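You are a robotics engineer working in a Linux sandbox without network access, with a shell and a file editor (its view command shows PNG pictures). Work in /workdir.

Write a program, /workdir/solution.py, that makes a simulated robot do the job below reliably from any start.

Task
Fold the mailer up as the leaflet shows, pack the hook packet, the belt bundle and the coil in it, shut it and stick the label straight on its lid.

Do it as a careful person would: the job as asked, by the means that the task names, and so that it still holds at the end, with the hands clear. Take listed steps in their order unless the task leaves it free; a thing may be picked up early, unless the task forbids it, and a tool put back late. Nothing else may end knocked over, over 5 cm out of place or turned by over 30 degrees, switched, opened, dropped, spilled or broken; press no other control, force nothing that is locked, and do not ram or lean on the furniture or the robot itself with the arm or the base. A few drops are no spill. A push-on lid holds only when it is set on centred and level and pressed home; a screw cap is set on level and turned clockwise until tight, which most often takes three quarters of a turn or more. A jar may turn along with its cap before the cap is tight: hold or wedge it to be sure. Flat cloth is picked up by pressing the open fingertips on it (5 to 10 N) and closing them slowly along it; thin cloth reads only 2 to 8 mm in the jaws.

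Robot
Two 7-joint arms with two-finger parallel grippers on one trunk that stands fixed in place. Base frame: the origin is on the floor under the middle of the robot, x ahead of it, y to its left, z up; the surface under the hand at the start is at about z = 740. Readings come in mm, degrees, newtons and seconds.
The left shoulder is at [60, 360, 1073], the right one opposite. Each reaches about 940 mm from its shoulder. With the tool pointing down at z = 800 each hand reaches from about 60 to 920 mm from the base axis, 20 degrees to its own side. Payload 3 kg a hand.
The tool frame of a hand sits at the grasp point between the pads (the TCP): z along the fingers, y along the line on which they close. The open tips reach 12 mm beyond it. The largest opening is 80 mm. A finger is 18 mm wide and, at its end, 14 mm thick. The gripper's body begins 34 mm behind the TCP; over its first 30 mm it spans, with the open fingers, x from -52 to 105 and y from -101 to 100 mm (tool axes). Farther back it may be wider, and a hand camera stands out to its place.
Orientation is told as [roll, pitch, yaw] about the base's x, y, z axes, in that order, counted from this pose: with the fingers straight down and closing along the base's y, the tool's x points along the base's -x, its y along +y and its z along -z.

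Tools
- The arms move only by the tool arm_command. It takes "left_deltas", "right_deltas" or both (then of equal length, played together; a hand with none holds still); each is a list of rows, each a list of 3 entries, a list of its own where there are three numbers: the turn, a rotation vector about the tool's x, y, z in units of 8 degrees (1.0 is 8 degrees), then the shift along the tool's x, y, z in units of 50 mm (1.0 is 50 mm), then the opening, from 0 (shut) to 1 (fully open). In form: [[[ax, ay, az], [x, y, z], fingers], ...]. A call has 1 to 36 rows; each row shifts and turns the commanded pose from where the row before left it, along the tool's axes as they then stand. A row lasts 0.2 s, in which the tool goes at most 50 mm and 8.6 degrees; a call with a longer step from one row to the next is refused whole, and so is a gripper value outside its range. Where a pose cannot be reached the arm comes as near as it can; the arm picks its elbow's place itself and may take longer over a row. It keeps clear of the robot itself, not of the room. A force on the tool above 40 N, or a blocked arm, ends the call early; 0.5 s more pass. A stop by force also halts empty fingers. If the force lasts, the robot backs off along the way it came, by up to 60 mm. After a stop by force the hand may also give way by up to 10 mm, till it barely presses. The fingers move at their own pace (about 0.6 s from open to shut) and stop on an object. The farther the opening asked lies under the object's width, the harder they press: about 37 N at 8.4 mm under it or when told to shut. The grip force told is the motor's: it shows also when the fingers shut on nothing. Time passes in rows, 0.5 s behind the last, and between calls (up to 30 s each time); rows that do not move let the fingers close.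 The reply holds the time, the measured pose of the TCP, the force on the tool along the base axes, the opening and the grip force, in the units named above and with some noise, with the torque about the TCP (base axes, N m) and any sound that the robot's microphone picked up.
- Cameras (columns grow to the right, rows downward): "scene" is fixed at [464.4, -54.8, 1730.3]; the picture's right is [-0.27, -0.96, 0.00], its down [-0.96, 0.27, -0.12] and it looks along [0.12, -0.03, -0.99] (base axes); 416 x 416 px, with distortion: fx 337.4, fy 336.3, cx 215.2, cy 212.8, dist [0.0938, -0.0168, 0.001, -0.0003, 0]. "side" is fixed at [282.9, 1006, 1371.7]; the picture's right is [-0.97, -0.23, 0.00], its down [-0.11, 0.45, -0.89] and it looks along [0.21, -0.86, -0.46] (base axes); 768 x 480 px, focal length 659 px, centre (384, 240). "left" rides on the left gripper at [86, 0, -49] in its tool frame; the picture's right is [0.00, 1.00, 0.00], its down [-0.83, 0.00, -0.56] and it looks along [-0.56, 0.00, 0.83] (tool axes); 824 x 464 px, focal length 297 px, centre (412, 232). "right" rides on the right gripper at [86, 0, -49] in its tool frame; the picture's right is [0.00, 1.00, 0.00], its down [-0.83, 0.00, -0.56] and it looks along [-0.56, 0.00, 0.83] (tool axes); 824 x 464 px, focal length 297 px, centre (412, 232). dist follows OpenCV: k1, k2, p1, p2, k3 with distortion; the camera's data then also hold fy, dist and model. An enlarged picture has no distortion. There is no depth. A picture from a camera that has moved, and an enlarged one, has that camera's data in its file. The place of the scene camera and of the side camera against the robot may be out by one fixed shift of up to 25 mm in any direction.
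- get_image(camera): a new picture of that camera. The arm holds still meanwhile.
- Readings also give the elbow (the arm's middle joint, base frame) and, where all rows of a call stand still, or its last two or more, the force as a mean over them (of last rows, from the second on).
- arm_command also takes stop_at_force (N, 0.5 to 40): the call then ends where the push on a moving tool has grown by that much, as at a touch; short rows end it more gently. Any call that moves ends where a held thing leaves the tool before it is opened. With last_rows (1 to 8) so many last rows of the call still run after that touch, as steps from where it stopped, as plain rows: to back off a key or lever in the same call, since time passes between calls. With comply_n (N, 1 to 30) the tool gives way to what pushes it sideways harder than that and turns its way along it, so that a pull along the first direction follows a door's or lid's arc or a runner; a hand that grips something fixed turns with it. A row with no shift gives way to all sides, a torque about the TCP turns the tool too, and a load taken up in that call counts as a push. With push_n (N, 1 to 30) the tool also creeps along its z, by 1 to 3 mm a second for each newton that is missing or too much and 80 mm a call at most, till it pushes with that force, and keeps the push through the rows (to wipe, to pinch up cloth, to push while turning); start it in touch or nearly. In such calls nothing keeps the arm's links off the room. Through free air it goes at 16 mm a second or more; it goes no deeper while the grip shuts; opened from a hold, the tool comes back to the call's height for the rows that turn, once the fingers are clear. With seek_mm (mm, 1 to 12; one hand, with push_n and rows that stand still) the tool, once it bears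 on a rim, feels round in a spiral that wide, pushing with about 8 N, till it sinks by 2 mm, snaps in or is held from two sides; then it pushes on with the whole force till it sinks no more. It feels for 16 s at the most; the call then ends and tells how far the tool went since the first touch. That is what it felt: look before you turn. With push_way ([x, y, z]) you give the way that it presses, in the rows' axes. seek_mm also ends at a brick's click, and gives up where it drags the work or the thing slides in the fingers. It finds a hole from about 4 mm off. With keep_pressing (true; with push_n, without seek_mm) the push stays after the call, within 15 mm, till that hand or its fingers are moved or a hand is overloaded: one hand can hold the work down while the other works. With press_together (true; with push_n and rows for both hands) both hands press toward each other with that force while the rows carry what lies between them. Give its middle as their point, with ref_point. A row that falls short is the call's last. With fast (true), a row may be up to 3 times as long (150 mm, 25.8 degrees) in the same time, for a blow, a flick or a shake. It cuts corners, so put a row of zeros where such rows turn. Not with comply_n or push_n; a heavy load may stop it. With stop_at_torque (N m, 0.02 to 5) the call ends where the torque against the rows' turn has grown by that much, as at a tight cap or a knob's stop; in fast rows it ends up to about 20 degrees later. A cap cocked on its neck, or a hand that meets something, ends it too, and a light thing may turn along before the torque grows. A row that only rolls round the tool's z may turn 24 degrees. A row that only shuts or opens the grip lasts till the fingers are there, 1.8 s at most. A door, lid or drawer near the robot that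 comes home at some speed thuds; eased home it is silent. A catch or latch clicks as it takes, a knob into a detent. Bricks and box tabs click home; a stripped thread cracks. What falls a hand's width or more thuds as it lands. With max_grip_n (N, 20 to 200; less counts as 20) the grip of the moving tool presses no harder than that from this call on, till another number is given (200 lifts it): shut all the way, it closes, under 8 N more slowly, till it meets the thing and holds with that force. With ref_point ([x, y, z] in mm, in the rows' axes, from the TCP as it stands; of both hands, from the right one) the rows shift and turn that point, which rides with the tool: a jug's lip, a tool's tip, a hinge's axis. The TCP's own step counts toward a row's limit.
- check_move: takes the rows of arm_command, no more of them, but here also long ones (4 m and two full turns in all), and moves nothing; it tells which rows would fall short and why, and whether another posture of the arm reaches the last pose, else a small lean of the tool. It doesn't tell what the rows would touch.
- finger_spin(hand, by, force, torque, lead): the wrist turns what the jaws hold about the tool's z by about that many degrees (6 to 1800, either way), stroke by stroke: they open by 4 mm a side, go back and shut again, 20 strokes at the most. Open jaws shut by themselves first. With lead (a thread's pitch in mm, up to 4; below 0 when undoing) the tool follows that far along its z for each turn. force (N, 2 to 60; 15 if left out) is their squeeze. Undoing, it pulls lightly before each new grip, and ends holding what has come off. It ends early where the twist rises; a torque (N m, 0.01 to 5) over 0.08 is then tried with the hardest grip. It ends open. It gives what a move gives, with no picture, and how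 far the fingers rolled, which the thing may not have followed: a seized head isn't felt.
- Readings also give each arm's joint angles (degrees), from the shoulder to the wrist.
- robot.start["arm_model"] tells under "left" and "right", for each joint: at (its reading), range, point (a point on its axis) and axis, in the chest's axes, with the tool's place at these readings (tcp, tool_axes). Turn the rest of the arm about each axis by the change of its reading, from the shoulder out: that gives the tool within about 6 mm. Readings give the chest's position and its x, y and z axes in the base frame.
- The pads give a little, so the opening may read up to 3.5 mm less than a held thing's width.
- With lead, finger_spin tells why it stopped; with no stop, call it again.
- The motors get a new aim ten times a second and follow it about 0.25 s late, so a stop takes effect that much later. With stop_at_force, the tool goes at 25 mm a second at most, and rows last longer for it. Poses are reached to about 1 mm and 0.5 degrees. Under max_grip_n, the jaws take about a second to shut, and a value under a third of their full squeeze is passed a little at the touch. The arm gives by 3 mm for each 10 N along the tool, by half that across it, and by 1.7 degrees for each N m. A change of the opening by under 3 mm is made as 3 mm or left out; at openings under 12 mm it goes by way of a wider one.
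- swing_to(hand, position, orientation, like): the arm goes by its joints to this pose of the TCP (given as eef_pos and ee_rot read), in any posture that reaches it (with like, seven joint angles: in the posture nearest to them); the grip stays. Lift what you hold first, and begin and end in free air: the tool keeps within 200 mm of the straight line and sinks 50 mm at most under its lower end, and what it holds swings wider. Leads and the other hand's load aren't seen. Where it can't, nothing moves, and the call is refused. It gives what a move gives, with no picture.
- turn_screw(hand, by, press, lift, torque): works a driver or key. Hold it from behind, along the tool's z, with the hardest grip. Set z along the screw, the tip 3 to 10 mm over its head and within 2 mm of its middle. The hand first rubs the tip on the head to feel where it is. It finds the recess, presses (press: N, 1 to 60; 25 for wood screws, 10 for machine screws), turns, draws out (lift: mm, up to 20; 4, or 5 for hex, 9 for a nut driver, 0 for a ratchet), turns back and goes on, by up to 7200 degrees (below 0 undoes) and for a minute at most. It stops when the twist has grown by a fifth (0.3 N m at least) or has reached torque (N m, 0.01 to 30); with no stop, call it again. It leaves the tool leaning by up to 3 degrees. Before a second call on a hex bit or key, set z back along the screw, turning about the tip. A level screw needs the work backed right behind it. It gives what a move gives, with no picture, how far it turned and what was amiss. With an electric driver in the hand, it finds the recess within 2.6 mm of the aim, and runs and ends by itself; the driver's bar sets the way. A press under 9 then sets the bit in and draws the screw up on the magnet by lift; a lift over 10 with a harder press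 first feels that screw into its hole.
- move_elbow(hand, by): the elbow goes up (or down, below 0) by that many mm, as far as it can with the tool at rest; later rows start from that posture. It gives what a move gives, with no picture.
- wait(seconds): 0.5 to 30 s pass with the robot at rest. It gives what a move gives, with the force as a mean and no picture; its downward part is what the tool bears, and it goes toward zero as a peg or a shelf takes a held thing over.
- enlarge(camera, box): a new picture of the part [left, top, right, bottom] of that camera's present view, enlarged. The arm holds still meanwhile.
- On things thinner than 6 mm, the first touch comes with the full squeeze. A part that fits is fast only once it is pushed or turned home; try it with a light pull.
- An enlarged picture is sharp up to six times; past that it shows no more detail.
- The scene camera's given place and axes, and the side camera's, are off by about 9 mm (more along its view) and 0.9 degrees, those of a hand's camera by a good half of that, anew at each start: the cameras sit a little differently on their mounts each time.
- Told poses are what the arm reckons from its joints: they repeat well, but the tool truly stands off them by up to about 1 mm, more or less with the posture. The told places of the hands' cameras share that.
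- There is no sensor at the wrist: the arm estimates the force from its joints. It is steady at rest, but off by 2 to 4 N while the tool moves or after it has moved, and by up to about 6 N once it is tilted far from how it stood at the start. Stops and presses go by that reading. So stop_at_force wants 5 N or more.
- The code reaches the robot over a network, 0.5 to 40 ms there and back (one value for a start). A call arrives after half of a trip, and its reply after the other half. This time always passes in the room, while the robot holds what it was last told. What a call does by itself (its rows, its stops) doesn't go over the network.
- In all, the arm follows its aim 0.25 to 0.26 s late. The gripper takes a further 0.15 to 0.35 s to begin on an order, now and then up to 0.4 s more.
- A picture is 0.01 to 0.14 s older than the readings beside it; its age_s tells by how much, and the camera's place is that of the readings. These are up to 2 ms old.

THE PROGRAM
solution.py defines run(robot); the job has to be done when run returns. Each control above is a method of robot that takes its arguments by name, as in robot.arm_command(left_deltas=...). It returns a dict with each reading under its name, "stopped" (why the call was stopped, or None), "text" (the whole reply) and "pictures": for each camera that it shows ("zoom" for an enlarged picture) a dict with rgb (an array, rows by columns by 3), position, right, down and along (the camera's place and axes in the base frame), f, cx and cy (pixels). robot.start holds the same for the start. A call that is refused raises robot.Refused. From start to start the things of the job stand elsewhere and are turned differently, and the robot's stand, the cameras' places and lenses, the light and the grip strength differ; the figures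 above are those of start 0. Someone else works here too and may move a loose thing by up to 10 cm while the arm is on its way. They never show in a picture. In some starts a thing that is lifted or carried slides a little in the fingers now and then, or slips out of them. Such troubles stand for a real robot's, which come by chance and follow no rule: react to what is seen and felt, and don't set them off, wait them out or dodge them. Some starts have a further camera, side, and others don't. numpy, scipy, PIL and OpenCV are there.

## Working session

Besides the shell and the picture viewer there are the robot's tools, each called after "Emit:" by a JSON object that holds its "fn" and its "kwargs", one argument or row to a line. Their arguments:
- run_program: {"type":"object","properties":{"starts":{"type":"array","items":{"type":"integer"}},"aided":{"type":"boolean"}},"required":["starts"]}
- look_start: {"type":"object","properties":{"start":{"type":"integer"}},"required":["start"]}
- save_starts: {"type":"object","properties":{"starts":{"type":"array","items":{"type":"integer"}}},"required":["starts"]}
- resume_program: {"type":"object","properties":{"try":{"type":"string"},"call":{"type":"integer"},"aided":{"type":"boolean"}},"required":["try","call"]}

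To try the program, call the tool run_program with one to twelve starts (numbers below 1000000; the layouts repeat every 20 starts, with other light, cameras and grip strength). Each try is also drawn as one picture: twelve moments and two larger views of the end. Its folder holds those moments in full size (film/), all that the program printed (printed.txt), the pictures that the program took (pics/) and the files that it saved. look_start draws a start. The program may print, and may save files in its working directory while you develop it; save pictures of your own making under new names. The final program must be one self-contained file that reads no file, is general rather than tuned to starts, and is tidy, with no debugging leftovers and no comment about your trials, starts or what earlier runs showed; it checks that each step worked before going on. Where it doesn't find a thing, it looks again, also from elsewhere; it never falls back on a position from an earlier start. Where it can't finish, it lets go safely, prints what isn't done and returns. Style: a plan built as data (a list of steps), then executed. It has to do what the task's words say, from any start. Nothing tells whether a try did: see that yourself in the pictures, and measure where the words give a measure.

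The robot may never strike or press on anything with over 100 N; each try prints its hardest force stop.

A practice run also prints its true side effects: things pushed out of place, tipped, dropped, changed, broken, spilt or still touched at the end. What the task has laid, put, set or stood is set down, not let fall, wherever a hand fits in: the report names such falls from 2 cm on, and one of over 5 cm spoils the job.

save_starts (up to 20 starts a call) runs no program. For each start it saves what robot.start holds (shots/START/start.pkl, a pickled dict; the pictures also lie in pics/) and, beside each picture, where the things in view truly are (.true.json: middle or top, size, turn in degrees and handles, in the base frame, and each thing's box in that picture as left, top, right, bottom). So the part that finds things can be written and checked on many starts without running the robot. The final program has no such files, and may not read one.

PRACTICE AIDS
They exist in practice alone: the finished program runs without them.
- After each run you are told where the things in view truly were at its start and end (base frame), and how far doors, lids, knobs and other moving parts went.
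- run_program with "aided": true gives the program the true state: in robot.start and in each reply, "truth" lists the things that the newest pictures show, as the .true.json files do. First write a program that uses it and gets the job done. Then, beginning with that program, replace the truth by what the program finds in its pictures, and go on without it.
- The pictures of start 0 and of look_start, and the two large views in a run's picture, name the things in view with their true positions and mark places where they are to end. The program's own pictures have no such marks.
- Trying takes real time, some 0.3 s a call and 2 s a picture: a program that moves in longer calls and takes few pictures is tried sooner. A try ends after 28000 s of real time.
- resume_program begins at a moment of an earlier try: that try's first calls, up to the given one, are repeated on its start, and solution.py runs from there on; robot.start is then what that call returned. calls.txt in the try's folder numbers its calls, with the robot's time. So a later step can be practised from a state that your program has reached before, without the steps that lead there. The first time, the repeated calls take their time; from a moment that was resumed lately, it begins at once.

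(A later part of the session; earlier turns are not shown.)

```bash
cd /workdir; wc -l src/*; grep -n "^def \|^class \|    def " src/e_steps.py src/d_job.py | head -120
```

```text
  343 src/a_motion.py
  168 src/b_model.py
  334 src/c_vision.py
  422 src/d_job.py
  493 src/e_steps.py
   90 src/f_plan.py
 1850 total
src/e_steps.py:11:def closing(start, end=0):
src/e_steps.py:16:def lift_front(job):
src/e_steps.py:23:    def stop(frame, slack, z, rows=1):
src/e_steps.py:26:    def lip(frame, slack, z, lean, depth, gap=OPEN, rows=1):
src/e_steps.py:49:def fold_front(job):
src/e_steps.py:66:def wing_way(frame, back, lid, wing=0, gap=0, rows=3):
src/e_steps.py:70:def presser(frame, z, rows=1):
src/e_steps.py:75:def lift_wing(job):
src/e_steps.py:89:def fold_back(job):
src/e_steps.py:128:def hold_front(job, side):
src/e_steps.py:139:def hook(frame, side, u, v, z, gap=70, rows=1):
src/e_steps.py:144:def nudge_back(job, side):
src/e_steps.py:156:def hook_back_ear(job, side):
src/e_steps.py:165:def push_ear(job, side, end, wall):
src/e_steps.py:170:    def way(angle, out=0, up=0, rows=1):
src/e_steps.py:188:def fold_ears(job, side):
src/e_steps.py:199:def leading(frame, side, u, z, lean=0, gap=70, rows=3):
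src/e_steps.py:205:def roll_side(job, side, held):
src/e_steps.py:218:def gather_side(job, side):
src/e_steps.py:220:    def way(u, z, lean, gap, rows=3):
src/e_steps.py:229:def lock_side(job, side):
src/e_steps.py:233:    def astride(z, gap, rows=4):
src/e_steps.py:249:def fold_side(job, side):
src/e_steps.py:276:def hold_side(job):
src/e_steps.py:278:    def way(frame, gap, rows=1):
src/e_steps.py:288:def fold_wing(job, side):
src/e_steps.py:297:    def way(u, ahead, gap, slant=70, v=184, rows=4):
src/e_steps.py:313:def fold_flap(job):
src/e_steps.py:316:    def way(lid, flap, gap=0, rows=3):
src/e_steps.py:330:def heel(frame, lid, gap, lean, rows=3):
src/e_steps.py:336:def fork(frame, lid, flap, gap, off=0, rows=3):
src/e_steps.py:342:def catch_flap(job):
src/e_steps.py:362:def tuck_flap(job):
src/e_steps.py:377:def shut_lid(job):
src/e_steps.py:400:def label_way(frame, roll, finger, v, z, lean, gap, up=0.0, rows=3):
src/e_steps.py:406:def find_label(job):
src/e_steps.py:408:    def seen_from(way):
src/e_steps.py:424:def peel_label(job):
src/e_steps.py:432:    def way(v, z, gap=46, rows=3):
src/e_steps.py:448:def hanging(lid, roll, tilt, lean, above=0, gap=0, rows=3):
src/e_steps.py:454:def lay_label(job, lid, roll):
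src/e_steps.py:458:    def holding(z, gap, rows):
src/e_steps.py:470:def dab_label(job, lid):
src/e_steps.py:478:def stick_label(job):
src/e_steps.py:489:def look_at_label(job):
src/d_job.py:17:def distance_to(zone, frame, points):
src/d_job.py:25:class Job:
src/d_job.py:28:    def __init__(self, robot):
src/d_job.py:38:    def place(self):
src/d_job.py:43:    def flat_place(self):
src/d_job.py:48:    def edge_place(self):
src/d_job.py:51:    def expect(self, folds, doubt=12.0):
src/d_job.py:56:    def settle(self, creases):
src/d_job.py:61:    def views(self, ways):
src/d_job.py:65:    def beside(self, side, swing=0):
src/d_job.py:70:    def look(self):
src/d_job.py:79:    def find_mailer(self, views):
src/d_job.py:89:    def hover(self, side, way):
src/d_job.py:100:    def crowding(self, frame, zones, margin=30.0):
src/d_job.py:104:    def blank_crowding(self, frame):
src/d_job.py:109:    def let_go(self):
src/d_job.py:122:def survey(job):
src/d_job.py:142:def choose_spot(job):
src/d_job.py:144:    def cost(spot):
src/d_job.py:154:def choose_lid_spot(job):
src/d_job.py:168:class Cage:
src/d_job.py:173:    def way(self, side, frame, slack, z, rows=1):
src/d_job.py:177:    def cost(self, job, frames):
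src/d_job.py:190:def pose_of(frame):
src/d_job.py:195:def between(job, poses, step):
src/d_job.py:202:def plan_slide(job):
src/d_job.py:206:    def plan(centre):
src/d_job.py:220:def at_edge(job):
src/d_job.py:226:def slide_blank(job):
src/d_job.py:251:def in_the_way(job):
src/d_job.py:255:    def test(points, margin=0.0):
src/d_job.py:261:def way_is_clear(job):
src/d_job.py:265:def clear_the_way(job):
src/d_job.py:285:def room_for_hand(job, hand):
src/d_job.py:292:def hand_for(job, item):
src/d_job.py:296:    def cost(camera):
src/d_job.py:305:def pin(job, side, place, toward):
src/d_job.py:309:    def way(z, rows=1):
src/d_job.py:318:def shift(job, side, *steps):
src/d_job.py:324:def search_item(job, item):
src/d_job.py:335:def pick(job, item):
src/d_job.py:337:    def over(z, gap=None, rows=1):
src/d_job.py:359:def check_item(job, item):
src/d_job.py:364:def packed_at(job):
src/d_job.py:369:def pack(job, item):
src/d_job.py:375:    def way(u, height, gap=None, rows=1):
src/d_job.py:393:def strays(job):
src/d_job.py:398:def draw_in(job):
src/d_job.py:403:    def backing(out, z):
src/d_job.py:414:def look_inside(job):
```

```bash
cd /workdir; sed -n 1,260p src/e_steps.py
```

```text
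# ---------------------------------------------------------------- front and back walls

FRONT_PINCH = Pinch("front", (40, -103), 90, 0)
WING_PINCH = Pinch(("wing", LEFT), (-129, 188), -25, -115)
FLAP_PINCH = Pinch("flap", (52, 270), -90, 0)
FRONT_HOLDS = {side: Pinch("front", (70 * side, -102), 90 + 15 * side, 90 - 75 * side) for side in HANDS}


def closing(start, end=0):
    """Openings for shutting the hand in steps, so that one finger can be kept in place meanwhile."""
    return [*np.arange(start - 10, end + 15, -10.0), end]


def lift_front(job):
    """Gets the flat front wall into the right hand.

    A finger reaches down past the overhanging edge and lifts it while the left hand backs the blank's far end;
    the hand then leans until the edge rests on that finger, and shuts."""
    arms, frame, place = job.arms, job.mailer.frame, job.flat_place

    def stop(frame, slack, z, rows=1):
        return frame.way((-106 - max(slack, 0), 222 + slack, z), tool(-90, 12, -90), 0, at=(9, 0, TIP), rows=rows)

    def lip(frame, slack, z, lean, depth, gap=OPEN, rows=1):
        spot = (FRONT_PINCH.spot[0], -122 - slack, z)
        return finger_way(frame, NEAR, spot, tool(0, lean, -90), gap, depth, rows)

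    arms.travel({LEFT: [stop(frame, 8, z) for z in (130, 9)], RIGHT: [lip(frame, 6, z, 10, 6) for z in (130, 12)]})
    arms.work({RIGHT: [lip(frame, 5, 0, 10, 6), lip(frame, 0, 0, 10, 6)]})
    for low in (0.0, -0.7, -1.4):
        arms.work({LEFT: [stop(frame, 8, 6, 2), stop(frame, 6, low + 0.5, 5), stop(frame, 0, low + 0.5, 4),
                          stop(frame, -7.5, low, 10), Way()]})
        if (arms.give(LEFT) - arms.give(RIGHT)) @ frame.axes[:, 1] > 2.8:
            break
        arms.work({LEFT: [stop(frame, -7.5, 6, 2)]})
    else:
        raise Failed("the finger slips over the blank's far edge")
    arms.work({RIGHT: [lip(frame, -1, 50, 20, 6, rows=7)]})
    job.mailer.frame = place
    arms.work({LEFT: [stop(place, -7.5, low, 14)], RIGHT: [lip(place, -1, 50, 48, 6)]})
    arms.work({RIGHT: [lip(place, -1, 50, 48, 20, rows=6)]})
    arms.work({RIGHT: [lip(place, -1, 58, 48, 20, gap, 3) for gap in closing(OPEN)] + [Way(rows=4)]})
    arms.travel({LEFT: [stop(place, 15, 5), stop(place, 15, 150), place.way((-260, 120, 220), tool(-130))]})
    arms.check_grip(RIGHT)


def fold_front(job):
    """Folds the front wall well over, so that it springs back to nearly upright."""
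    arms, place = job.arms, job.flat_place
    if job.mailer.angle("front") > 28:
        arms.take(RIGHT, FRONT_PINCH.way(job.mailer.frame, {"front": max(job.mailer.angle("front"), 48)}, 58))
    elif at_edge(job):
        lift_front(job)
    else:
        return slide_blank(job)
    job.mailer.frame = place
    job.expect({"front": 77})
    arms.work({RIGHT: [FRONT_PINCH.way(place, {"front": angle}, rows=3) for angle in (60, 75, 90, 105, 118, 128)]})
    arms.wait(9)
    arms.work({RIGHT: [FRONT_PINCH.way(place, {"front": angle}, rows=2) for angle in (110, 95, 80)]})
    arms.leave(RIGHT, 40)


def wing_way(frame, back, lid, wing=0, gap=0, rows=3):
    return WING_PINCH.way(frame, {"back": back, "lid": lid, ("wing", LEFT): wing}, gap, rows)


def presser(frame, z, rows=1):
    """The open right hand on the flat right side of the blank."""
    return frame.way((215, 0, z), tool(0), 66, rows=rows)


def lift_wing(job):
    """The right hand tilts the blank by its front wall, so that the left hand can take the flat lid by a wing."""
    arms, frame, front = job.arms, job.flat_place, {"front": job.mailer.angle("front")}
    arms.take(RIGHT, FRONT_PINCH.way(job.mailer.frame, front, 50))
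    job.mailer.frame = frame
    rolled, pitched = frame.turned(about_y(12), (175, 0, 0)), frame.turned(about_x(18), (0, -54, 0))
    arms.work({RIGHT: [FRONT_PINCH.way(frame, front), FRONT_PINCH.way(rolled, front, rows=6)]})
    arms.take(LEFT, wing_way(rolled.moved(0, 0, -8), 0, 0, 20, OPEN, 1))
    arms.work({LEFT: [wing_way(pitched, 0, 0, 25, rows=8)], RIGHT: [FRONT_PINCH.way(pitched, front)]})
    arms.leave(RIGHT, 40, 60)
    arms.travel({RIGHT: [presser(frame, 110), presser(frame, 50)]})
    arms.work({LEFT: [wing_way(frame.moved(0, 4, 0), 30, 0, 25, rows=8)], RIGHT: [presser(frame, 6)]})


def fold_back(job):
    """Swings the lid over by its wing until the back wall takes a set, and bends the lid back meanwhile."""
    arms, start = job.arms, job.mailer.angle("back")
    if start < 30:
        lift_wing(job)
    else:
        arms.travel({RIGHT: [presser(job.mailer.frame, z) for z in (150, 10)]})
    frame = job.mailer.frame
    arms.work({RIGHT: [presser(frame, -3, 7)]})
    arms.bear_down(RIGHT, 10.5)
    if start >= 30:
        arms.take(LEFT, WING_PINCH.way(frame, job.mailer.folds, 70))
    job.expect({"back": 86, "lid": -28, ("back ear", LEFT): -20, ("back ear", RIGHT): -20})
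    inward = 1.0
    for stroke in ([(45, 0, 12), (60, -3), (75, -3), (90, -12)], [(110, -30)], [(122, -42)], [(131, -51)],
                   [(139, -58)], [(146, -60)], [(152, -62)], [(157, -64)], [(162, -66)]):
        ways = [wing_way(frame.moved(0, *(-inward * ray(folds[0]))), *folds) for folds in stroke if folds[0] > start]
        arms.work({LEFT: ways or [Way()]})
        back = stroke[-1][0]
        strain = (arms.give(LEFT) @ frame.axes)[1:] @ ray(back) - 1
        if back <= 90:
            inward -= strain
        elif back < 140:
            frame = frame.moved(0, np.clip(strain / ray(back)[0], -6, 6), 0)
        elif arms.read(LEFT, "contact_force")[2] > 20:
            arms.wait(3)
            if arms.read(LEFT, "contact_force")[2] > 25:
                break
    arms.wait(10)
    arms.work({LEFT: [wing_way(frame, *folds) for folds in ((140, -56), (120, -42), (100, -32), (88, -26))]})
    arms.leave(LEFT, 30, 60)
    arms.travel({RIGHT: [presser(frame, 140)]})


# ---------------------------------------------------------------- ears and side walls

EAR_IN = 58.0        # an ear that is folded in farther than this no longer shows against the bench


def hold_front(job, side):
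    """Pinches the front wall upright, brings it to the work place and presses it down; gives the hand's pose."""
    arms, hold, upright = job.arms, FRONT_HOLDS[side], {"front": 90}
    leaning_out = 55 * ray(job.mailer.angle("front"))[0]
    arms.take(side, hold.way(job.mailer.frame.moved(0, -leaning_out, 0), upright, 50))
    arms.work({side: [hold.way(job.place, upright, rows=4)]})
    job.mailer.frame = job.place
    job.doubts.update(dict.fromkeys(["lid"] if job.locked else ["front", "back", "lid"], 6.0))
    return arms.bear_down(side)


def hook(frame, side, u, v, z, gap=70, rows=1):
    """The hand reaching in from one side, leaning far out; its far finger is at v."""
    return finger_way(frame, FAR, (side * u, v, z), tool(90 + 90 * side, 50, 90 - 90 * side), gap, rows=rows)


def nudge_back(job, side):
    """Draws a back wall that leans outward upright again by the lid's wing."""
    arms, frame = job.arms, job.place
    if job.mailer.angle("back") < 89:
        behind = panel_point("lid", (0, 170, 0), job.mailer.folds)[1] + 30
        above = hook(frame, side, 200, 20, 170)
        arms.travel({side: [above, hook(frame, side, 200, behind, 110), hook(frame, side, 139, behind, 103)]})
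        arms.work({side: [hook(frame, side, 139, 90, 103, rows=3), hook(frame, side, 139, 59, 103, rows=4)]})
        arms.travel({side: [hook(frame, side, 139, 110, 103, rows=8), hook(frame, side, 200, 110, 120), above]})
        job.expect({"back": 86}, 6.0)


def hook_back_ear(job, side):
    """Brings a back ear out from under the lid's wing."""
    arms, frame = job.arms, job.place
    arms.travel({side: [hook(frame, side, u, 98, z) for u, z in ((200, 110), (185, 40), (133, 20))]})
    arms.work({side: [hook(frame, side, u, v, 20, gap, 3) for u, v, gap in ((133, 56, 70), (127, 38, 50), (116, 24, 30))]
               + [Way(rows=5)]})
    arms.travel({side: [hook(frame, side, *place, 30) for place in ((135, 45, 20), (185, 45, 60), (200, 30, 120))]})


def push_ear(job, side, end, wall):
    """Sweeps an ear far over with the shut fingers, so that it springs back to square."""
    arms, frame = job.arms, job.place
    ear = ("back ear" if end == FAR else "front ear", side)

    def way(angle, out=0, up=0, rows=1):
        lean = np.interp(angle, [-25, 0, 45, 110], [38, 33, 20, 5]) if end == FAR else 0
        height = np.interp(angle, [30, 110], [40, 35]) if end == FAR else 36
        radius = np.interp(angle, [0, 60, 90, 120], [37, 33, 35, 31])
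        axes = about_y(side * np.interp(angle, [60, 120], [0, 4])) @ tool(-90, lean, -90)
        touch = panel_point(ear, (side * (100 + radius), end * (54 + height), -CARD / 2),
                            {"front": wall, "back": wall, ear: angle})
        corner = (end * np.interp(angle, [75, 105], [9, -9]), -side * np.sign(axes[0, 1]) * 14, TIP)
        return frame.way(touch + [side * out, 0, up], axes, 0, at=corner, rows=rows)

    first, last = (15, 154) if end == FAR else (-16, 158)
    job.expect({ear: 90})
    arms.travel({side: [way(first, 30, 70), way(first, 25)]})
    arms.work({side: [way(angle, rows=2) for angle in (first, 30, 60, 80, 100, 120, 140, last)]})
    arms.wait(6)
    arms.travel({side: [way(130), way(105), way(105, 45), way(105, 70, 80)]})


def fold_ears(job, side):
    hold_front(job, -side)
    if job.mailer.angle(("back ear", side)) < 30:
        hook_back_ear(job, side)
    job.arms.travel({side: [job.place.way((side * 190, -40, 130), tool(-90), 0)]})
    for end, ear, wall in ((NEAR, "front ear", 90), (FAR, "back ear", 83)):
        if job.mailer.angle((ear, side)) < EAR_IN:
            push_ear(job, side, end, wall)
    job.arms.leave(-side)


def leading(frame, side, u, z, lean=0, gap=70, rows=3):
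    """The hand across a side of the mailer; the place is that of the outer corner of its inner finger."""
    axes = about_y(side * lean) @ tool(-90)
    return frame.way((side * u, -3, z), axes, gap, at=(0, -side * np.sign(axes[0, 1]) * (gap / 2 + 14), TIP), rows=rows)


def roll_side(job, side, held):
    """The holding hand tilts the mailer; one finger goes under the flat side, lifts it and pushes it over the ears."""
    arms, frame = job.arms, job.place
    arms.travel({side: [leading(frame, side, 270, 130, 20, rows=1)]})
    arms.work({-side: [frame.carrying(held, frame.turned(about_y(-12 * side), (-155 * side, 0, 0)), 10)]})
    arms.travel({side: [leading(frame, side, 262, 60, 20, rows=1)]})
    arms.work({side: [leading(frame, side, 231, 60, 20)]})
    arms.work({side: [leading(frame, side, 211, 63, 20)], -side: [replace(held, rows=10)]})
    arms.bear_down(-side)
    arms.work({side: [leading(frame, side, *place) for place in (
        (188, 88, 18), (158, 106, 13), (125, 116, 8), (98, 118, 4), (72, 110), (54, 90), (48, 70), (48, 55))]})


def gather_side(job, side):
    """For a side that has sprung open: one finger pushes its outer wall upright, the other tips its inner wall in."""
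    def way(u, z, lean, gap, rows=3):
        axes = about_y(side * lean) @ tool(-90)
        return job.place.way((side * u, -3, z), axes, gap, at=(0, side * np.sign(axes[0, 1]) * gap / 2, TIP), rows=rows)

    job.arms.travel({side: [way(200, 120, 50, 70, 1), way(170, 38, 50, 70, 1)]})
    job.arms.work({side: [way(*place) for place in (
        (150, 38, 50, 70), (128, 46, 50, 70), (107, 52, 50, 70), (107, 52, 25, 62), (109, 50, 0, 55))]})


def lock_side(job, side):
    """Squeezes a rolled side until its tabs stand over their slots, then presses it down with the palm; did they click?"""
    arms, wanted = job.arms, job.arms.clicks + 2

    def astride(z, gap, rows=4):
        return {side: [job.place.way((side * 99.7, -3, z), tool(-90), gap, rows=rows), Way()]}

    for z in (32, 34, 31, 34, 31, 34, 31):
        arms.work(astride(z, 7), (JOLT, SNAP))
        if arms.width(side) < 11.5:
            break
    for z in (25, 21, 18.5, 16, 13.5, 11):
        clicked = arms.clicks >= wanted
        if arms.send(astride(z, 7), (SNAP,)) or clicked or arms.read(side, "contact_force")[2] > 29:
            break
    arms.send({side: [Way(gap=20, rows=4)]})
    arms.work(astride(32, 24))
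    return arms.clicks >= wanted


def fold_side(job, side):
    """Rolls a side over the ears and locks it."""
    arms, frame = job.arms, job.place
    held = hold_front(job, -side)
    job.locked.discard(side)
    if not job.locked:
        nudge_back(job, side)
    walls = [(panel, side) for panel in ("outer", "top", "inner")]
    flat = job.mailer.angle(walls[0]) < 25
    job.expect(dict(zip(walls, (52, 38, 64))), 25.0)
    if flat:
        roll_side(job, side, held)
```

```bash
cd /workdir; cat src/d_job.py
```

```text
# ---------------------------------------------------------------- the bench and what is on it

ROBOT_FRONT = 185.0  # the blank must not come nearer to the robot
OVERHANG = 11.0      # of the blank over the bench's edge, where its front wall is lifted
MIDDLE = 40.0        # from the middle of the base toward the lid: the point that the blank is turned about
SURVEY = [(520, 130, 90, 22), (420, 190, 0, 25), (620, 190, 180, 25), (400, 400, 0, 25), (650, 380, 180, 25)]

# Rectangles ((u from, to), (v from, to)) in the mailer's frame.
BLANK_ZONES = [((-250, 250), (-54, 54)), ((-150, 150), (-122, 210)), ((-88, 88), (210, 291))]
HAND_ZONES = [((0, 305), (-120, 170)), ((0, 430), (-35, 35))]   # where the right hand is as low as the feeder
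BOX_ZONES = [((-110, 160), (-60, 130))]                         # the folded box with its open lid
WORK_ZONE = ((-300, 300), (-500, 300))                          # where no loose thing may lie


def distance_to(zone, frame, points):
    """How far points on the bench lie from a rectangle of a frame; below zero inside it."""
    low, high = np.transpose(zone)
    local = (points[..., :2] - frame.origin[:2]) @ frame.axes[:2, :2]
    beyond = np.maximum(low - local, local - high)
    return norm(np.maximum(beyond, 0)) + np.minimum(beyond.max(axis=-1), 0)


class Job:
    """What is known of the bench and of the things on it."""

    def __init__(self, robot):
        self.arms = Arms(robot)
        self.eyes = Eyes(self.arms)
        self.mailer = self.label = self.feeder = None
        self.items, self.packed, self.doubts = {}, set(), {}
        self.edge = self.back = self.bare = self.spot = None
        self.locked, self.label_slid = set(), 0.0
        self.shut = self.labelled = False

    @property
    def place(self):
        """Where the mailer is worked on."""
        return level(*self.spot, -90)

    @property
    def flat_place(self):
        """The same as long as the lid lies flat and needs room."""
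        return level(min(self.spot[0], max(self.back - 300, self.edge + 70)), self.spot[1], -90)

    @property
    def edge_place(self):
        return level(self.edge - OVERHANG + 122, self.spot[1], -90)

    def expect(self, folds, doubt=12.0):
        """Notes what creases should now be like; the next look measures them."""
        self.mailer.folds.update(folds)
        self.doubts.update(dict.fromkeys(folds, doubt))

    def settle(self, creases):
        """Notes that these creases are held square by the box itself."""
        self.mailer.folds.update(dict.fromkeys(creases, 90.0))
        self.doubts = {crease: doubt for crease, doubt in self.doubts.items() if crease not in creases}

    def views(self, ways):
        self.arms.visit(ways)
        return [self.eyes.view(side) for side in ways]

    def beside(self, side, swing=0):
        """The waypoint from which a hand looks at the mailer from its own side."""
        middle = level(*self.mailer.frame.point((0, MIDDLE, 0))[:2], -90)
        return lookout(middle, (0, 0, 45), 90 - side * (90 + swing), 48, 430)

    def look(self):
        """Draws both hands back to the mailer's sides and finds it anew."""
        views = []
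        for swing in (0, 35, -35):
            views += self.views({side: self.beside(side, swing) for side in HANDS})
            if self.find_mailer(views):
                return
        raise Failed("the mailer is not to be found")

    def find_mailer(self, views):
        mailer, share = self.eyes.mailer(views, self.mailer, self.doubts)
        if share < 0.6:
            flat = self.mailer.angle("back") < 20 and self.eyes.blank(views)
            guess = Mailer(flat.frame, self.mailer.folds) if flat else self.mailer
            mailer, share = self.eyes.mailer(views, guess, self.doubts, 6.0 if flat else 50.0)
        if share >= 0.6:
            self.mailer, self.doubts = mailer, {}
        return share >= 0.6

    def hover(self, side, way):
        """Sends a hand to way(mailer's frame), and anew while the other hand sees that the mailer has been moved."""
        for _ in range(5):
            before = self.mailer
            self.arms.travel({side: [way(before.frame)]})
            self.find_mailer([self.eyes.view(-side)])
            if norm(self.mailer.frame.origin - before.frame.origin) < 6:
                self.mailer = before
                return before.frame
        raise Failed("the mailer does not stay where it is seen")

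    def crowding(self, frame, zones, margin=30.0):
        """Grows as these zones of a frame come within the margin of the feeder."""
        return max(0.0, margin - min(distance_to(zone, frame, self.feeder).min() for zone in zones)) ** 2

    def blank_crowding(self, frame):
        """Grows as the flat blank comes near the feeder, the leaflet or the robot."""
        x = frame.point([(u, v, 0) for us, vs in BLANK_ZONES for u in us for v in vs])[:, 0]
        return self.crowding(frame, BLANK_ZONES) + max(0.0, x.max() + 10 - self.back, ROBOT_FRONT - x.min()) ** 2

    def let_go(self):
        """Sets down what the hands carry, opens them and lifts them clear, wherever they are."""
        arms = self.arms
        for side in sorted(HANDS, key=lambda side: arms.width(side) < 5):
            arms.aim[side] = arms.pose(side)
            if arms.tip(side)[2] < BENCH + 220:
                if arms.gap[side] == 0 and arms.width(side) > 30:
                    arms.send({side: [Way(np.array([*arms.aim[side][0][:2], BENCH + TIP + 5]))]}, stop_at_force=7)
                arms.send({side: [Way(gap=min(OPEN, arms.width(side) + 30), rows=4)]})
                clear = Way(*arms.aim[side]).back(50)
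                arms.send({side: [clear, Way(np.array([*clear.point[:2], BENCH + 260]))]})


def survey(job):
    """Finds the blank, the things to pack, the label and the bounds of the free bench."""
    eyes, views = job.eyes, []
    for count, (x, y, camera, tilt) in enumerate(SURVEY, 1):
        views += job.views({side: lookout(level(x, -side * y, 0), (0, 0, 0), -side * camera, tilt, 420)
                            for side in HANDS})
        blank = count >= 3 and eyes.blank(views)
        job.mailer = blank and eyes.calibrate(views, blank)
        if job.mailer:
            job.edge, job.bare = eyes.front_edge(views), eyes.bare(views)
            job.label = eyes.label(views, job.edge)
            job.items = {item: eyes.item(views, item) for item in ITEMS}
            if job.label and all(job.items.values()):
                job.back = eyes.back_limit(views, job.mailer, job.items.values())
                job.feeder = job.label.point(np.insert(along_outline(FEEDER, 20)[0], 2, 0, axis=1))
                job.spot = choose_spot(job)
                return
    raise Failed("not everything was found")


def choose_spot(job):
    """A work place near the middle at which blank and hands keep clear of the feeder and the left arm has room."""
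    def cost(spot):
        job.spot = spot
        return (job.crowding(job.place, HAND_ZONES, 15) + job.crowding(job.edge_place, BLANK_ZONES)
                + job.crowding(job.flat_place, BLANK_ZONES) + 0.2 * abs(spot[0] - 480) + 0.1 * abs(spot[1])
                + max(0, 500 - norm(spot - SHOULDERS[LEFT][:2])) + 3 * max(0, spot[0] + 210 - job.back))

    nearest = max(460, job.edge + 115)
    return min(((x, y) for x in nearest + np.arange(0, 80, 10) for y in range(-20, 220, 10)), key=cost)


def choose_lid_spot(job):
    """The same for the folded box, which needs less room, while the hands have to reach farther for its lid."""
    nearest = max(450, job.edge + 85)
    return min(((x, y) for x in nearest + np.arange(0, 40, 10) for y in range(-10, 220, 10)),
               key=lambda spot: job.crowding(level(*spot, -90), BOX_ZONES) + 0.1 * norm(np.subtract(spot, (465, -10))))


# ---------------------------------------------------------------- sliding the flat blank

SKIM = 1.0                         # height of fingertips that push the flat card
CORNER = np.array([159.0, 69.5])   # of a shut hand that stands between an ear and a side wall


@dataclass(frozen=True)
class Cage:
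    """Shut fingers in two opposite inner corners of the blank; the right hand's corner has these signs of u and v."""
    u: int
    v: int

    def way(self, side, frame, slack, z, rows=1):
        corner = side * (CORNER + slack) * (self.u, self.v)
        return frame.way((*corner, z), tool(90 - 90 * side * self.u), 0, rows=rows)

    def cost(self, job, frames):
        """Low if the hands stay side by side and clear of the feeder while the blank goes through these frames."""
        zones = [np.sort(np.array(zone) * [[side * self.u], [side * self.v]])
                 for side in HANDS for zone in (((109, 190), (-32, 171)), ((190, 264), (54, 85)))]
        apart = np.array([-2 * frame.axes[1, :2] @ (CORNER * (self.u, self.v)) for frame in frames])
        cramped = sum(cramp(side, self.way(side, frame, 0, 10)) ** 2 for side in HANDS for frame in frames)
        return (sum(3 * job.crowding(frame, zones, 25) for frame in frames) + cramped
                + 100 * (np.maximum(110 - apart, 0) ** 2).sum() + 0.02 * (350 - apart.min()))


CAGES = [Cage(u, v) for u in (1, -1) for v in (1, -1)]


def pose_of(frame):
    """The x and y of the blank's middle, and its yaw within half a turn of facing the robot."""
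    return (*frame.point((0, MIDDLE, 0))[:2], wrap(frame.yaw + 90) - 90)


def between(job, poses, step):
    """Frames of the blank along straight legs between poses, a step apart at most."""
    legs = [np.linspace(start, end, int(norm((end - start) * (1, 1, 5.6)) / step) + 2)[1:]
            for start, end in zip(np.array(poses), np.array(poses[1:]))]
    return [level(*pose).moved(0, -MIDDLE, 0) for pose in np.vstack([poses[:1], *legs])]


def plan_slide(job):
    """The legs, as (cage, start, end), that take the blank to a free place, turn it there and bring it to the edge."""
    start, goal = pose_of(job.mailer.frame), pose_of(job.edge_place)

    def plan(centre):
        poses = [start, (*centre, start[2]), (*centre, np.clip(start[2], -178, -2)), (*centre, -90), goal]
        legs = [leg for leg in zip(poses, poses[1:]) if norm(np.subtract(*leg)) > 4] or [(start, goal)]
        frames = [between(job, leg, 60) for leg in legs]
        costs = [{cage: cage.cost(job, stretch) for cage in CAGES} for stretch in frames]
        total, cages = min(((sum(map(dict.get, costs, cages)) + 100 * len(list(groupby(cages))), cages)
                            for cages in product(CAGES, repeat=len(legs))), key=lambda option: option[0])
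        total += sum(map(job.blank_crowding, sum(frames, []))) + 0.3 * norm(np.diff(poses, axis=0)[:, :2]).sum()
        return total, [(cage, *leg) for cage, leg in zip(cages, legs)]

    centres = [(x, y) for x in np.arange(max(goal[0], 440), 640, 40) for y in range(-120, 240, 40)]
    return min(map(plan, [start[:2], goal[:2]] + centres), key=lambda option: option[0])[1]


def at_edge(job):
    frame, goal = job.mailer.frame, job.edge_place
    u, v, _ = goal.local(frame.point((FRONT_PINCH.spot[0], -122, 0)))
    return abs(u - FRONT_PINCH.spot[0]) < 15 and abs(v + 122) < 4 and abs(wrap(frame.yaw - goal.yaw)) < 4


def slide_blank(job):
    """Makes the next stroke of the blank's way to the bench's edge."""
    arms, eyes = job.arms, job.eyes
    cage, legs = next(groupby(plan_slide(job), key=lambda leg: leg[0]))
    start = job.mailer.frame
    frames = between(job, [pose_of(start)] + [end for *_, end in legs], 11.5)
    arms.travel({side: [cage.way(side, start, 9, z) for z in (110, 9)] for side in HANDS})
    seen, share = eyes.mailer([eyes.view(side) for side in HANDS], job.mailer, {})
    if share < 0.35 or norm(seen.frame.origin - start.origin) > 6:
        raise Failed("the blank is not between the fingers")
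    arms.work({side: [cage.way(side, start, 7, SKIM, rows=6), Way()] for side in HANDS})
    if max(arms.tip(side)[2] for side in HANDS) > BENCH + CARD - 0.7:
        raise Failed("a finger stands on the blank")
    job.mailer.frame = frames[-1]
    arms.work({side: [cage.way(side, start, 0, SKIM, rows=3)] + [cage.way(side, frame, 0, SKIM) for frame in frames]
               + [Way(rows=2)] for side in HANDS})
    arms.travel({side: [cage.way(side, frames[-1], 5, z) for z in (4, 110)] for side in HANDS})


# ---------------------------------------------------------------- the things to pack

CARRY = 26.0         # things are carried this low, to be safe if they slip
STAGING = (-240, -5)  # beside the mailer's left wall, where they are lifted from


def in_the_way(job):
    """A test for points on the bench: would a thing there be hit by the blank or by the hands that fold it?"""
    frames = [frame for _, *leg in plan_slide(job) for frame in between(job, leg, 50)]

    def test(points, margin=0.0):
        swept = np.min([distance_to(zone, frame, points) for frame in frames for zone in BLANK_ZONES], axis=0)
        return (swept < 50 + margin) | (distance_to(WORK_ZONE, job.place, points) < margin)
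    return test


def way_is_clear(job):
    return not in_the_way(job)(np.array([frame.origin for frame in job.items.values()])).any()


def clear_the_way(job):
    """Moves the things that are in the way to the nearest bare places on the left."""
    arms, blocked = job.arms, in_the_way(job)
    cells = GRID[::4, ::4]
    roomy = cv2.distanceTransform(np.uint8(job.bare), cv2.DIST_L2, 5)[::4, ::4] * CELL > 45
    places = cells[roomy & (cells[..., 0] < min(700, job.back - 80)) & (cells[..., 1] > job.spot[1])]
    places = places[~blocked(places, 12.0) & (norm(places - SHOULDERS[LEFT][:2]) > 320)]
    for item in sorted(ITEMS, key=lambda item: -job.items[item].origin[1]):
        if blocked(job.items[item].origin):
            frame = pick(job, item)
            room = np.min([norm(places - job.items[other].origin[:2]) for other in ITEMS if other != item], axis=0)
            goal = min(zip(norm(places - frame.origin[:2]) + 10 * np.maximum(105 - room, 0), map(tuple, places)))[1]
            job.items[item] = goal = level(*goal, frame.yaw)
            held = Way(*arms.aim[LEFT])
            arms.travel({LEFT: [frame.carrying(held, goal)]})
            check_item(job, item)
            arms.work({LEFT: [frame.carrying(held, goal.moved(0, 0, 0.5 - CARRY), rows=8)]})
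            arms.leave(LEFT, item.width + 18, 60)


def room_for_hand(job, hand):
    """How far the body of a hand that stands on the bench, its camera along the frame's first axis, is from the mailer."""
    standing = BLANK.rim_points(job.mailer.slabs())
    return min(distance_to(zone, hand, standing[standing[:, 2] > BENCH + 35]).min(initial=100)
               for zone in (((-50, 31), (-101, 101)), ((0, 105), (-16, 16))))


def hand_for(job, item):
    """That frame for taking an item, turned so that the fingers have room and the hand keeps off the mailer."""
    frame, others = job.items[item], np.array([job.items[other].origin for other in ITEMS if other != item])

    def cost(camera):
        hand = level(*frame.origin[:2], camera)
        fingers = distance_to(((-9, 9), (-item.width / 2 - 25, item.width / 2 + 25)), hand, others).min() - 35
        return max(0, 10 - fingers) + max(0, 20 - room_for_hand(job, hand)) + 0.02 * abs(camera - 135)

    cameras = range(0, 250, 15) if item.round else [frame.yaw + turns * 180 for turns in (-1, 0, 1, 2)]
    return level(*frame.origin[:2], min((camera for camera in cameras if -10 <= camera <= 260), key=cost))


def pin(job, side, place, toward):
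    """Presses one pad on the item at a place in the mailer's frame; the other finger stands lower, toward one side."""
    arms, axes = job.arms, about_y(15 * toward) @ tool(-90)

    def way(z, rows=1):
        return job.mailer.frame.way((*place, z), axes, 27, at=(0, -toward * np.sign(axes[0, 1]) * 13.5, TIP), rows=rows)

    arms.travel({side: [way(130), way(50)]})
    if not arms.send({side: [way(12, 22)]}, stop_at_force=6):
        raise Failed("there is nothing under the fingers")
    arms.bear_down(side, 3)


def shift(job, side, *steps):
    """Moves a hand by steps along the mailer's axes."""
    points = job.arms.aim[side][0] + np.cumsum(steps, axis=0) @ job.mailer.frame.axes.T
    job.arms.work({side: [Way(point, rows=8) for point in points]})


def search_item(job, item):
    """Looks for an item around the place where it last was."""
    around, views = level(*job.items[item].origin[:2], 0), []
    for camera in (90, 180, 10):
        views += job.views({LEFT: lookout(around, (0, 0, 0), camera, 22, 380)})
        frame = job.eyes.item(views, item)
        if frame:
            return frame
    raise Failed(f"the {item.name} is not to be found")


def pick(job, item):
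    """Lifts an item a little with the left hand; gives the frame in which it lay."""
    def over(z, gap=None, rows=1):
        return hand_for(job, item).way((0, 0, z), tool(0), gap, rows=rows)

    arms = job.arms
    for _ in range(6):
        arms.travel({LEFT: [over(120, OPEN), over(55)]})
        before, seen = job.items[item], job.eyes.item([job.eyes.view(LEFT)], item)
        job.items[item] = seen or search_item(job, item)
        if not seen or norm(seen.origin - before.origin) > 8:
            continue
        if room_for_hand(job, hand_for(job, item)) > 3:
            arms.travel({LEFT: [over(30, item.width + 22)]})
            arms.work({LEFT: [over(item.grip, rows=7), Way(gap=0, rows=5), over(item.grip + CARRY, rows=3)]})
            check_item(job, item)
            return seen
        u, v, _ = job.mailer.frame.local(seen.origin)
        pin(job, LEFT, (min(u - 8, -138), v), LEFT)
        shift(job, LEFT, (STAGING[0] - u, STAGING[1] - v, 0), (0, 0, 100))
        job.items[item] = level(*job.mailer.frame.point((*STAGING, 0))[:2], seen.yaw)
    raise Failed(f"the {item.name} does not stay where it is seen")


def check_item(job, item):
    if abs(job.arms.width(LEFT) - item.width) > 6:
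        raise Failed(f"the {item.name} is not in the fingers")


def packed_at(job):
    """The u and v of what lies in the mailer."""
    return {item: job.mailer.frame.local(job.items[item].origin)[:2] for item in ITEMS if item in job.packed}


def pack(job, item):
    """Sets an item down in the mailer: the round ones at its two ends, nudged outward, and the packet between them."""
    arms, frame = job.arms, job.mailer.frame
    side = 0 if not item.round else LEFT if sum(u for u, _ in packed_at(job).values()) > 0 else RIGHT
    axes, place, z = about_y(-15 * side) @ tool(-90), 46.5 * side, 17 if side else 28

    def way(u, height, gap=None, rows=1):
        return frame.way((u, 2, height), axes, gap, rows=rows)

    pick(job, item)
    job.items[item] = level(*frame.point((*STAGING, 0))[:2], frame.yaw + 90)
    arms.travel({LEFT: [frame.way((*STAGING, item.grip + CARRY), tool(-90))]})
    check_item(job, item)
    arms.travel({LEFT: [frame.way((-200, -5, 105), tool(-90))]})
    frame = job.hover(LEFT, lambda frame: frame.way((0.6 * place, 2, 105), axes))
    check_item(job, item)
    arms.travel({LEFT: [way(0.8 * place, 70), way(0.9 * place, 50)]})
    met = arms.send({LEFT: [way(place, z, rows=8)]}, stop_at_force=12)
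    arms.work({LEFT: [Way(gap=item.width + 6, rows=4)]})
    if side and not met:
        arms.work({LEFT: [way(place, z + 1, item.width - 7, 4), way(place - 2 * side, z + 4, item.width + 4, 3)]})
    arms.travel({LEFT: [way(0.8 * place, 70), way(0.6 * place, 110)]})


def strays(job):
    """The packed items that lie so near a side wall that a wing of the lid would come down on them."""
    return {item: (u, v) for item, (u, v) in packed_at(job).items() if abs(u) + item.length / 2 > 81}


def draw_in(job):
    """Draws a stray item away from its wall, while the other hand keeps the mailer from sliding along."""
    arms, (item, (u, v)) = job.arms, next(iter(strays(job).items()))
    side = RIGHT if u > 0 else LEFT

    def backing(out, z):
        return job.mailer.frame.way((-side * (116 + out), 0, z), about_y(-40 * side) @ tool(-90), 0)

    pin(job, side, (u - 8 * side, np.clip(v, -8, 2)), -side)
    arms.travel({-side: [backing(120, 200), backing(50, 60), backing(8, 55)]})
    arms.work({-side: [replace(backing(0, 55), rows=4)]})
    shift(job, side, (side * (70.5 - item.length / 2) - u, 0, 0))
    arms.travel({-side: [backing(50, 60), backing(150, 200)]})
    shift(job, side, (0, 0, 120))


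def look_inside(job):
    """Sees from above what lies in the mailer."""
    frame = job.mailer.frame
    job.arms.visit({RIGHT: job.beside(RIGHT)})
    job.arms.travel({LEFT: [frame.way((0, 5, 150), tool(-90), OPEN)]})
    found = job.eyes.contents(job.eyes.view(LEFT), frame)
    job.packed = set(found)
    job.items.update(found)
    job.look()
```

```bash
cd /workdir; dev/L 091_start87 2 120 220 | sed -E 's/J\[[^]]*\] ?//g'
```

```text
== 2 slide the blank to the bench's edge
 31 129.6  L[-1,1,-1] w80.0 >653,-46,741 y113 t0 
 32 131.4  R[-1,0,0] w80.0 >653,-46,741 y113 t0 
 33 137.2 slide_blank:1077 L[-1,1,-1] w0.0 R[-1,0,1] w0.0 >653,-46,741 y113 t0 
 36 140.5 slide_blank:1081 L[0,1,0] w0.0 R[-1,0,1] w0.0 >653,-46,741 y113 t0 
 37 144.2 slide_blank:1085 L[0,0,-1] w0.0 R[-1,0,0] w0.0 >560,15,742 y113 t0 
 38 145.9 slide_blank:1087 L[0,1,-2] w0.0 R[-2,2,0] w0.0 >560,15,742 y113 t0 
 39 148.4 views:907/look L[0,2,0] w80.0 R[0,1,0] w79.6 >560,15,742 y113 t0 
LOOK True [0.94] 0.8s at [560.8, 14.0, 112.4] off [0.8, -1.0, -0.6] tilt 0 |  | true 
   J [[-1, -11, 13, 136, 20, 54, -90], [-26, -14, 37, 135, 27, 56, -95]]
 42 151.4  L[0,0,0] w80.0 >560,15,742 y113 t0 
 43 153.9  R[0,0,1] w79.6 >560,15,742 y113 t0 
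 44 158.9 slide_blank:1077 L[-1,2,0] w0.0 R[0,2,0] w0.0 >560,15,742 y113 t0 
 47 162.2 slide_blank:1081 L[-1,1,1] w0.0 R[-1,0,1] w0.0 >560,15,742 y113 t0 
 48 170.0 slide_blank:1085 L[0,0,-1] w0.0 m2 R[0,0,0] w0.0 >527,39,742 y177 t0 
 49 171.3 slide_blank:1085 L[0,0,-1] w0.0 m2 R[-1,-1,0] w0.0 >524,39,742 y-179 t0 
 50 173.0 slide_blank:1087 L[-1,1,-2] w0.0 R[0,-1,0] w0.0 >524,39,742 y-179 t0 
 51 176.8 views:907/look L[-1,0,-1] w80.0 m2 R[0,1,1] w79.8 >524,39,742 y-179 t0 
LOOK True [0.96] 1.0s at [525.0, 37.9, -178.8] off [1.0, -1.1, 0.2] tilt 0 |  | true 
   J [[92, -42, -73, 134, -32, 59, -51], [22, -11, -10, 136, 15, 53, -87]]
 54 180.2  L[1,1,0] w80.0 >524,39,742 y-179 t0 
 55 181.3  R[-1,1,0] w79.8 >524,39,742 y-179 t0 
 56 187.3 slide_blank:1077 L[0,3,-1] w0.0 R[0,0,0] w0.0 >524,39,742 y-179 t0 
!! Trouble at 'slide the blank to the bench's edge': the blank is not between the fingers
 59 190.4 let_go:962 L[0,3,-1] w29.9 >524,39,742 y-179 t0 
 60 193.0 let_go:964 L[0,2,-1] w29.9 >524,39,742 y-179 t0 
 61 194.7 let_go:962 R[0,0,0] w29.9 >524,39,742 y-179 t0 
 62 197.2 let_go:964 R[0,0,0] w29.9 >524,39,742 y-179 t0 
 63 201.0 views:907/look L[-1,1,-2] w80.0 R[-1,0,-1] w79.8 >524,39,742 y-179 t0 
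LOOK True [0.96] 1.0s at [525.1, 38.2, -178.9] off [1.1, -0.8, 0.1] tilt 0 |  | true 
   J [[37, -12, -24, 136, 11, 52, -84], [46, -13, -33, 136, 9, 52, -82]]
 66 202.9  L[-1,2,-1] w80.0 >524,39,742 y-179 t0 
 67 203.7  R[-1,0,0] w79.8 >524,39,742 y-179 t0 
 68 209.9 slide_blank:1077 L[-1,0,0] w0.0 R[-1,1,0] w0.0 >524,39,742 y-179 t0 
!! Trouble at 'slide the blank to the bench's edge': the blank is not between the fingers
 71 213.1 let_go:962 L[-1,0,0] w29.9 >524,39,742 y-179 t0 
 72 215.6 let_go:964 L[-2,0,-2] w29.9 >524,39,742 y-179 t0 
 73 217.5 let_go:962 R[-1,1,0] w29.9 >524,39,742 y-179 t0 
 74 220.0 let_go:964 R[0,0,0] w29.9 >524,39,742 y-179 t0 
 75 223.8 views:907/look L[0,0,0] w80.0 R[-1,-1,1] w79.8 >524,39,742 y-179 t0 
LOOK True [0.95] 0.9s at [525.3, 38.1, -178.9] off [1.3, -0.9, 0.1] tilt 0 |  | true 
   J [[34, -11, -21, 135, 12, 52, -84], [58, -15, -44, 136, 4, 52, -78]]
 78 225.7  L[0,0,0] w80.0 >524,39,742 y-179 t0 
 79 227.0  R[-1,-1,2] w79.8 >524,39,742 y-179 t0 
 80 232.9 slide_blank:1077 L[-2,0,0] w0.0 R[0,-1,0] w0.0 >524,39,742 y-179 t0 
!! Trouble at 'slide the blank to the bench's edge': the blank is not between the fingers
 83 235.8 let_go:962 L[-2,0,0] w29.9 >524,39,742 y-179 t0 
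 84 238.3 let_go:964 L[-1,1,-1] w29.9 >524,39,742 y-179 t0 
 85 240.1 let_go:962 R[0,-1,0] w29.9 >524,39,742 y-179 t0 
 86 242.6 let_go:964 R[0,1,0] w29.9 >524,39,742 y-179 t0 
 87 246.3 views:907/look L[0,0,0] w79.6 R[-1,0,-1] w80.0 >524,39,742 y-179 t0 
LOOK True [0.96] 0.9s at [525.1, 38.2, -178.9] off [1.1, -0.8, 0.1] tilt 0 |  | true 
   J [[37, -11, -24, 136, 12, 52, -84], [46, -12, -33, 136, 9, 52, -82]]
 90 248.3  L[-1,0,0] w79.6 >524,39,742 y-179 t0 
 91 249.1  R[-1,0,-1] w80.0 >524,39,742 y-179 t0 
 92 255.0 slide_blank:1077 L[-1,1,-1] w0.0 R[-1,0,0] w0.0 >524,39,742 y-179 t0 
!! Trouble at 'slide the blank to the bench's edge': the blank is not between the fingers
 95 258.0 let_go:962 L[-1,1,-1] w29.9 >524,39,742 y-179 t0 
 96 260.5 let_go:964 L[0,1,-1] w29.9 >524,39,742 y-179 t0 
 97 262.3 let_go:962 R[-2,0,0] w29.9 >524,39,742 y-179 t0 
 98 264.8 let_go:964 R[-1,-1,-1] w29.9 >524,39,742 y-179 t0 
 99 268.5 views:907/look L[0,0,0] w79.8 R[0,1,1] w79.6 >524,39,742 y-179 t0 
LOOK True [0.96] 0.9s at [525.4, 38.2, -178.9] off [1.4, -0.8, 0.1] tilt 0 |  | true 
   J [[34, -11, -21, 135, 12, 52, -84], [58, -15, -44, 136, 4, 51, -78]]
!! GAVE UP at slide the blank to the bench's edge : the check does not hold
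```

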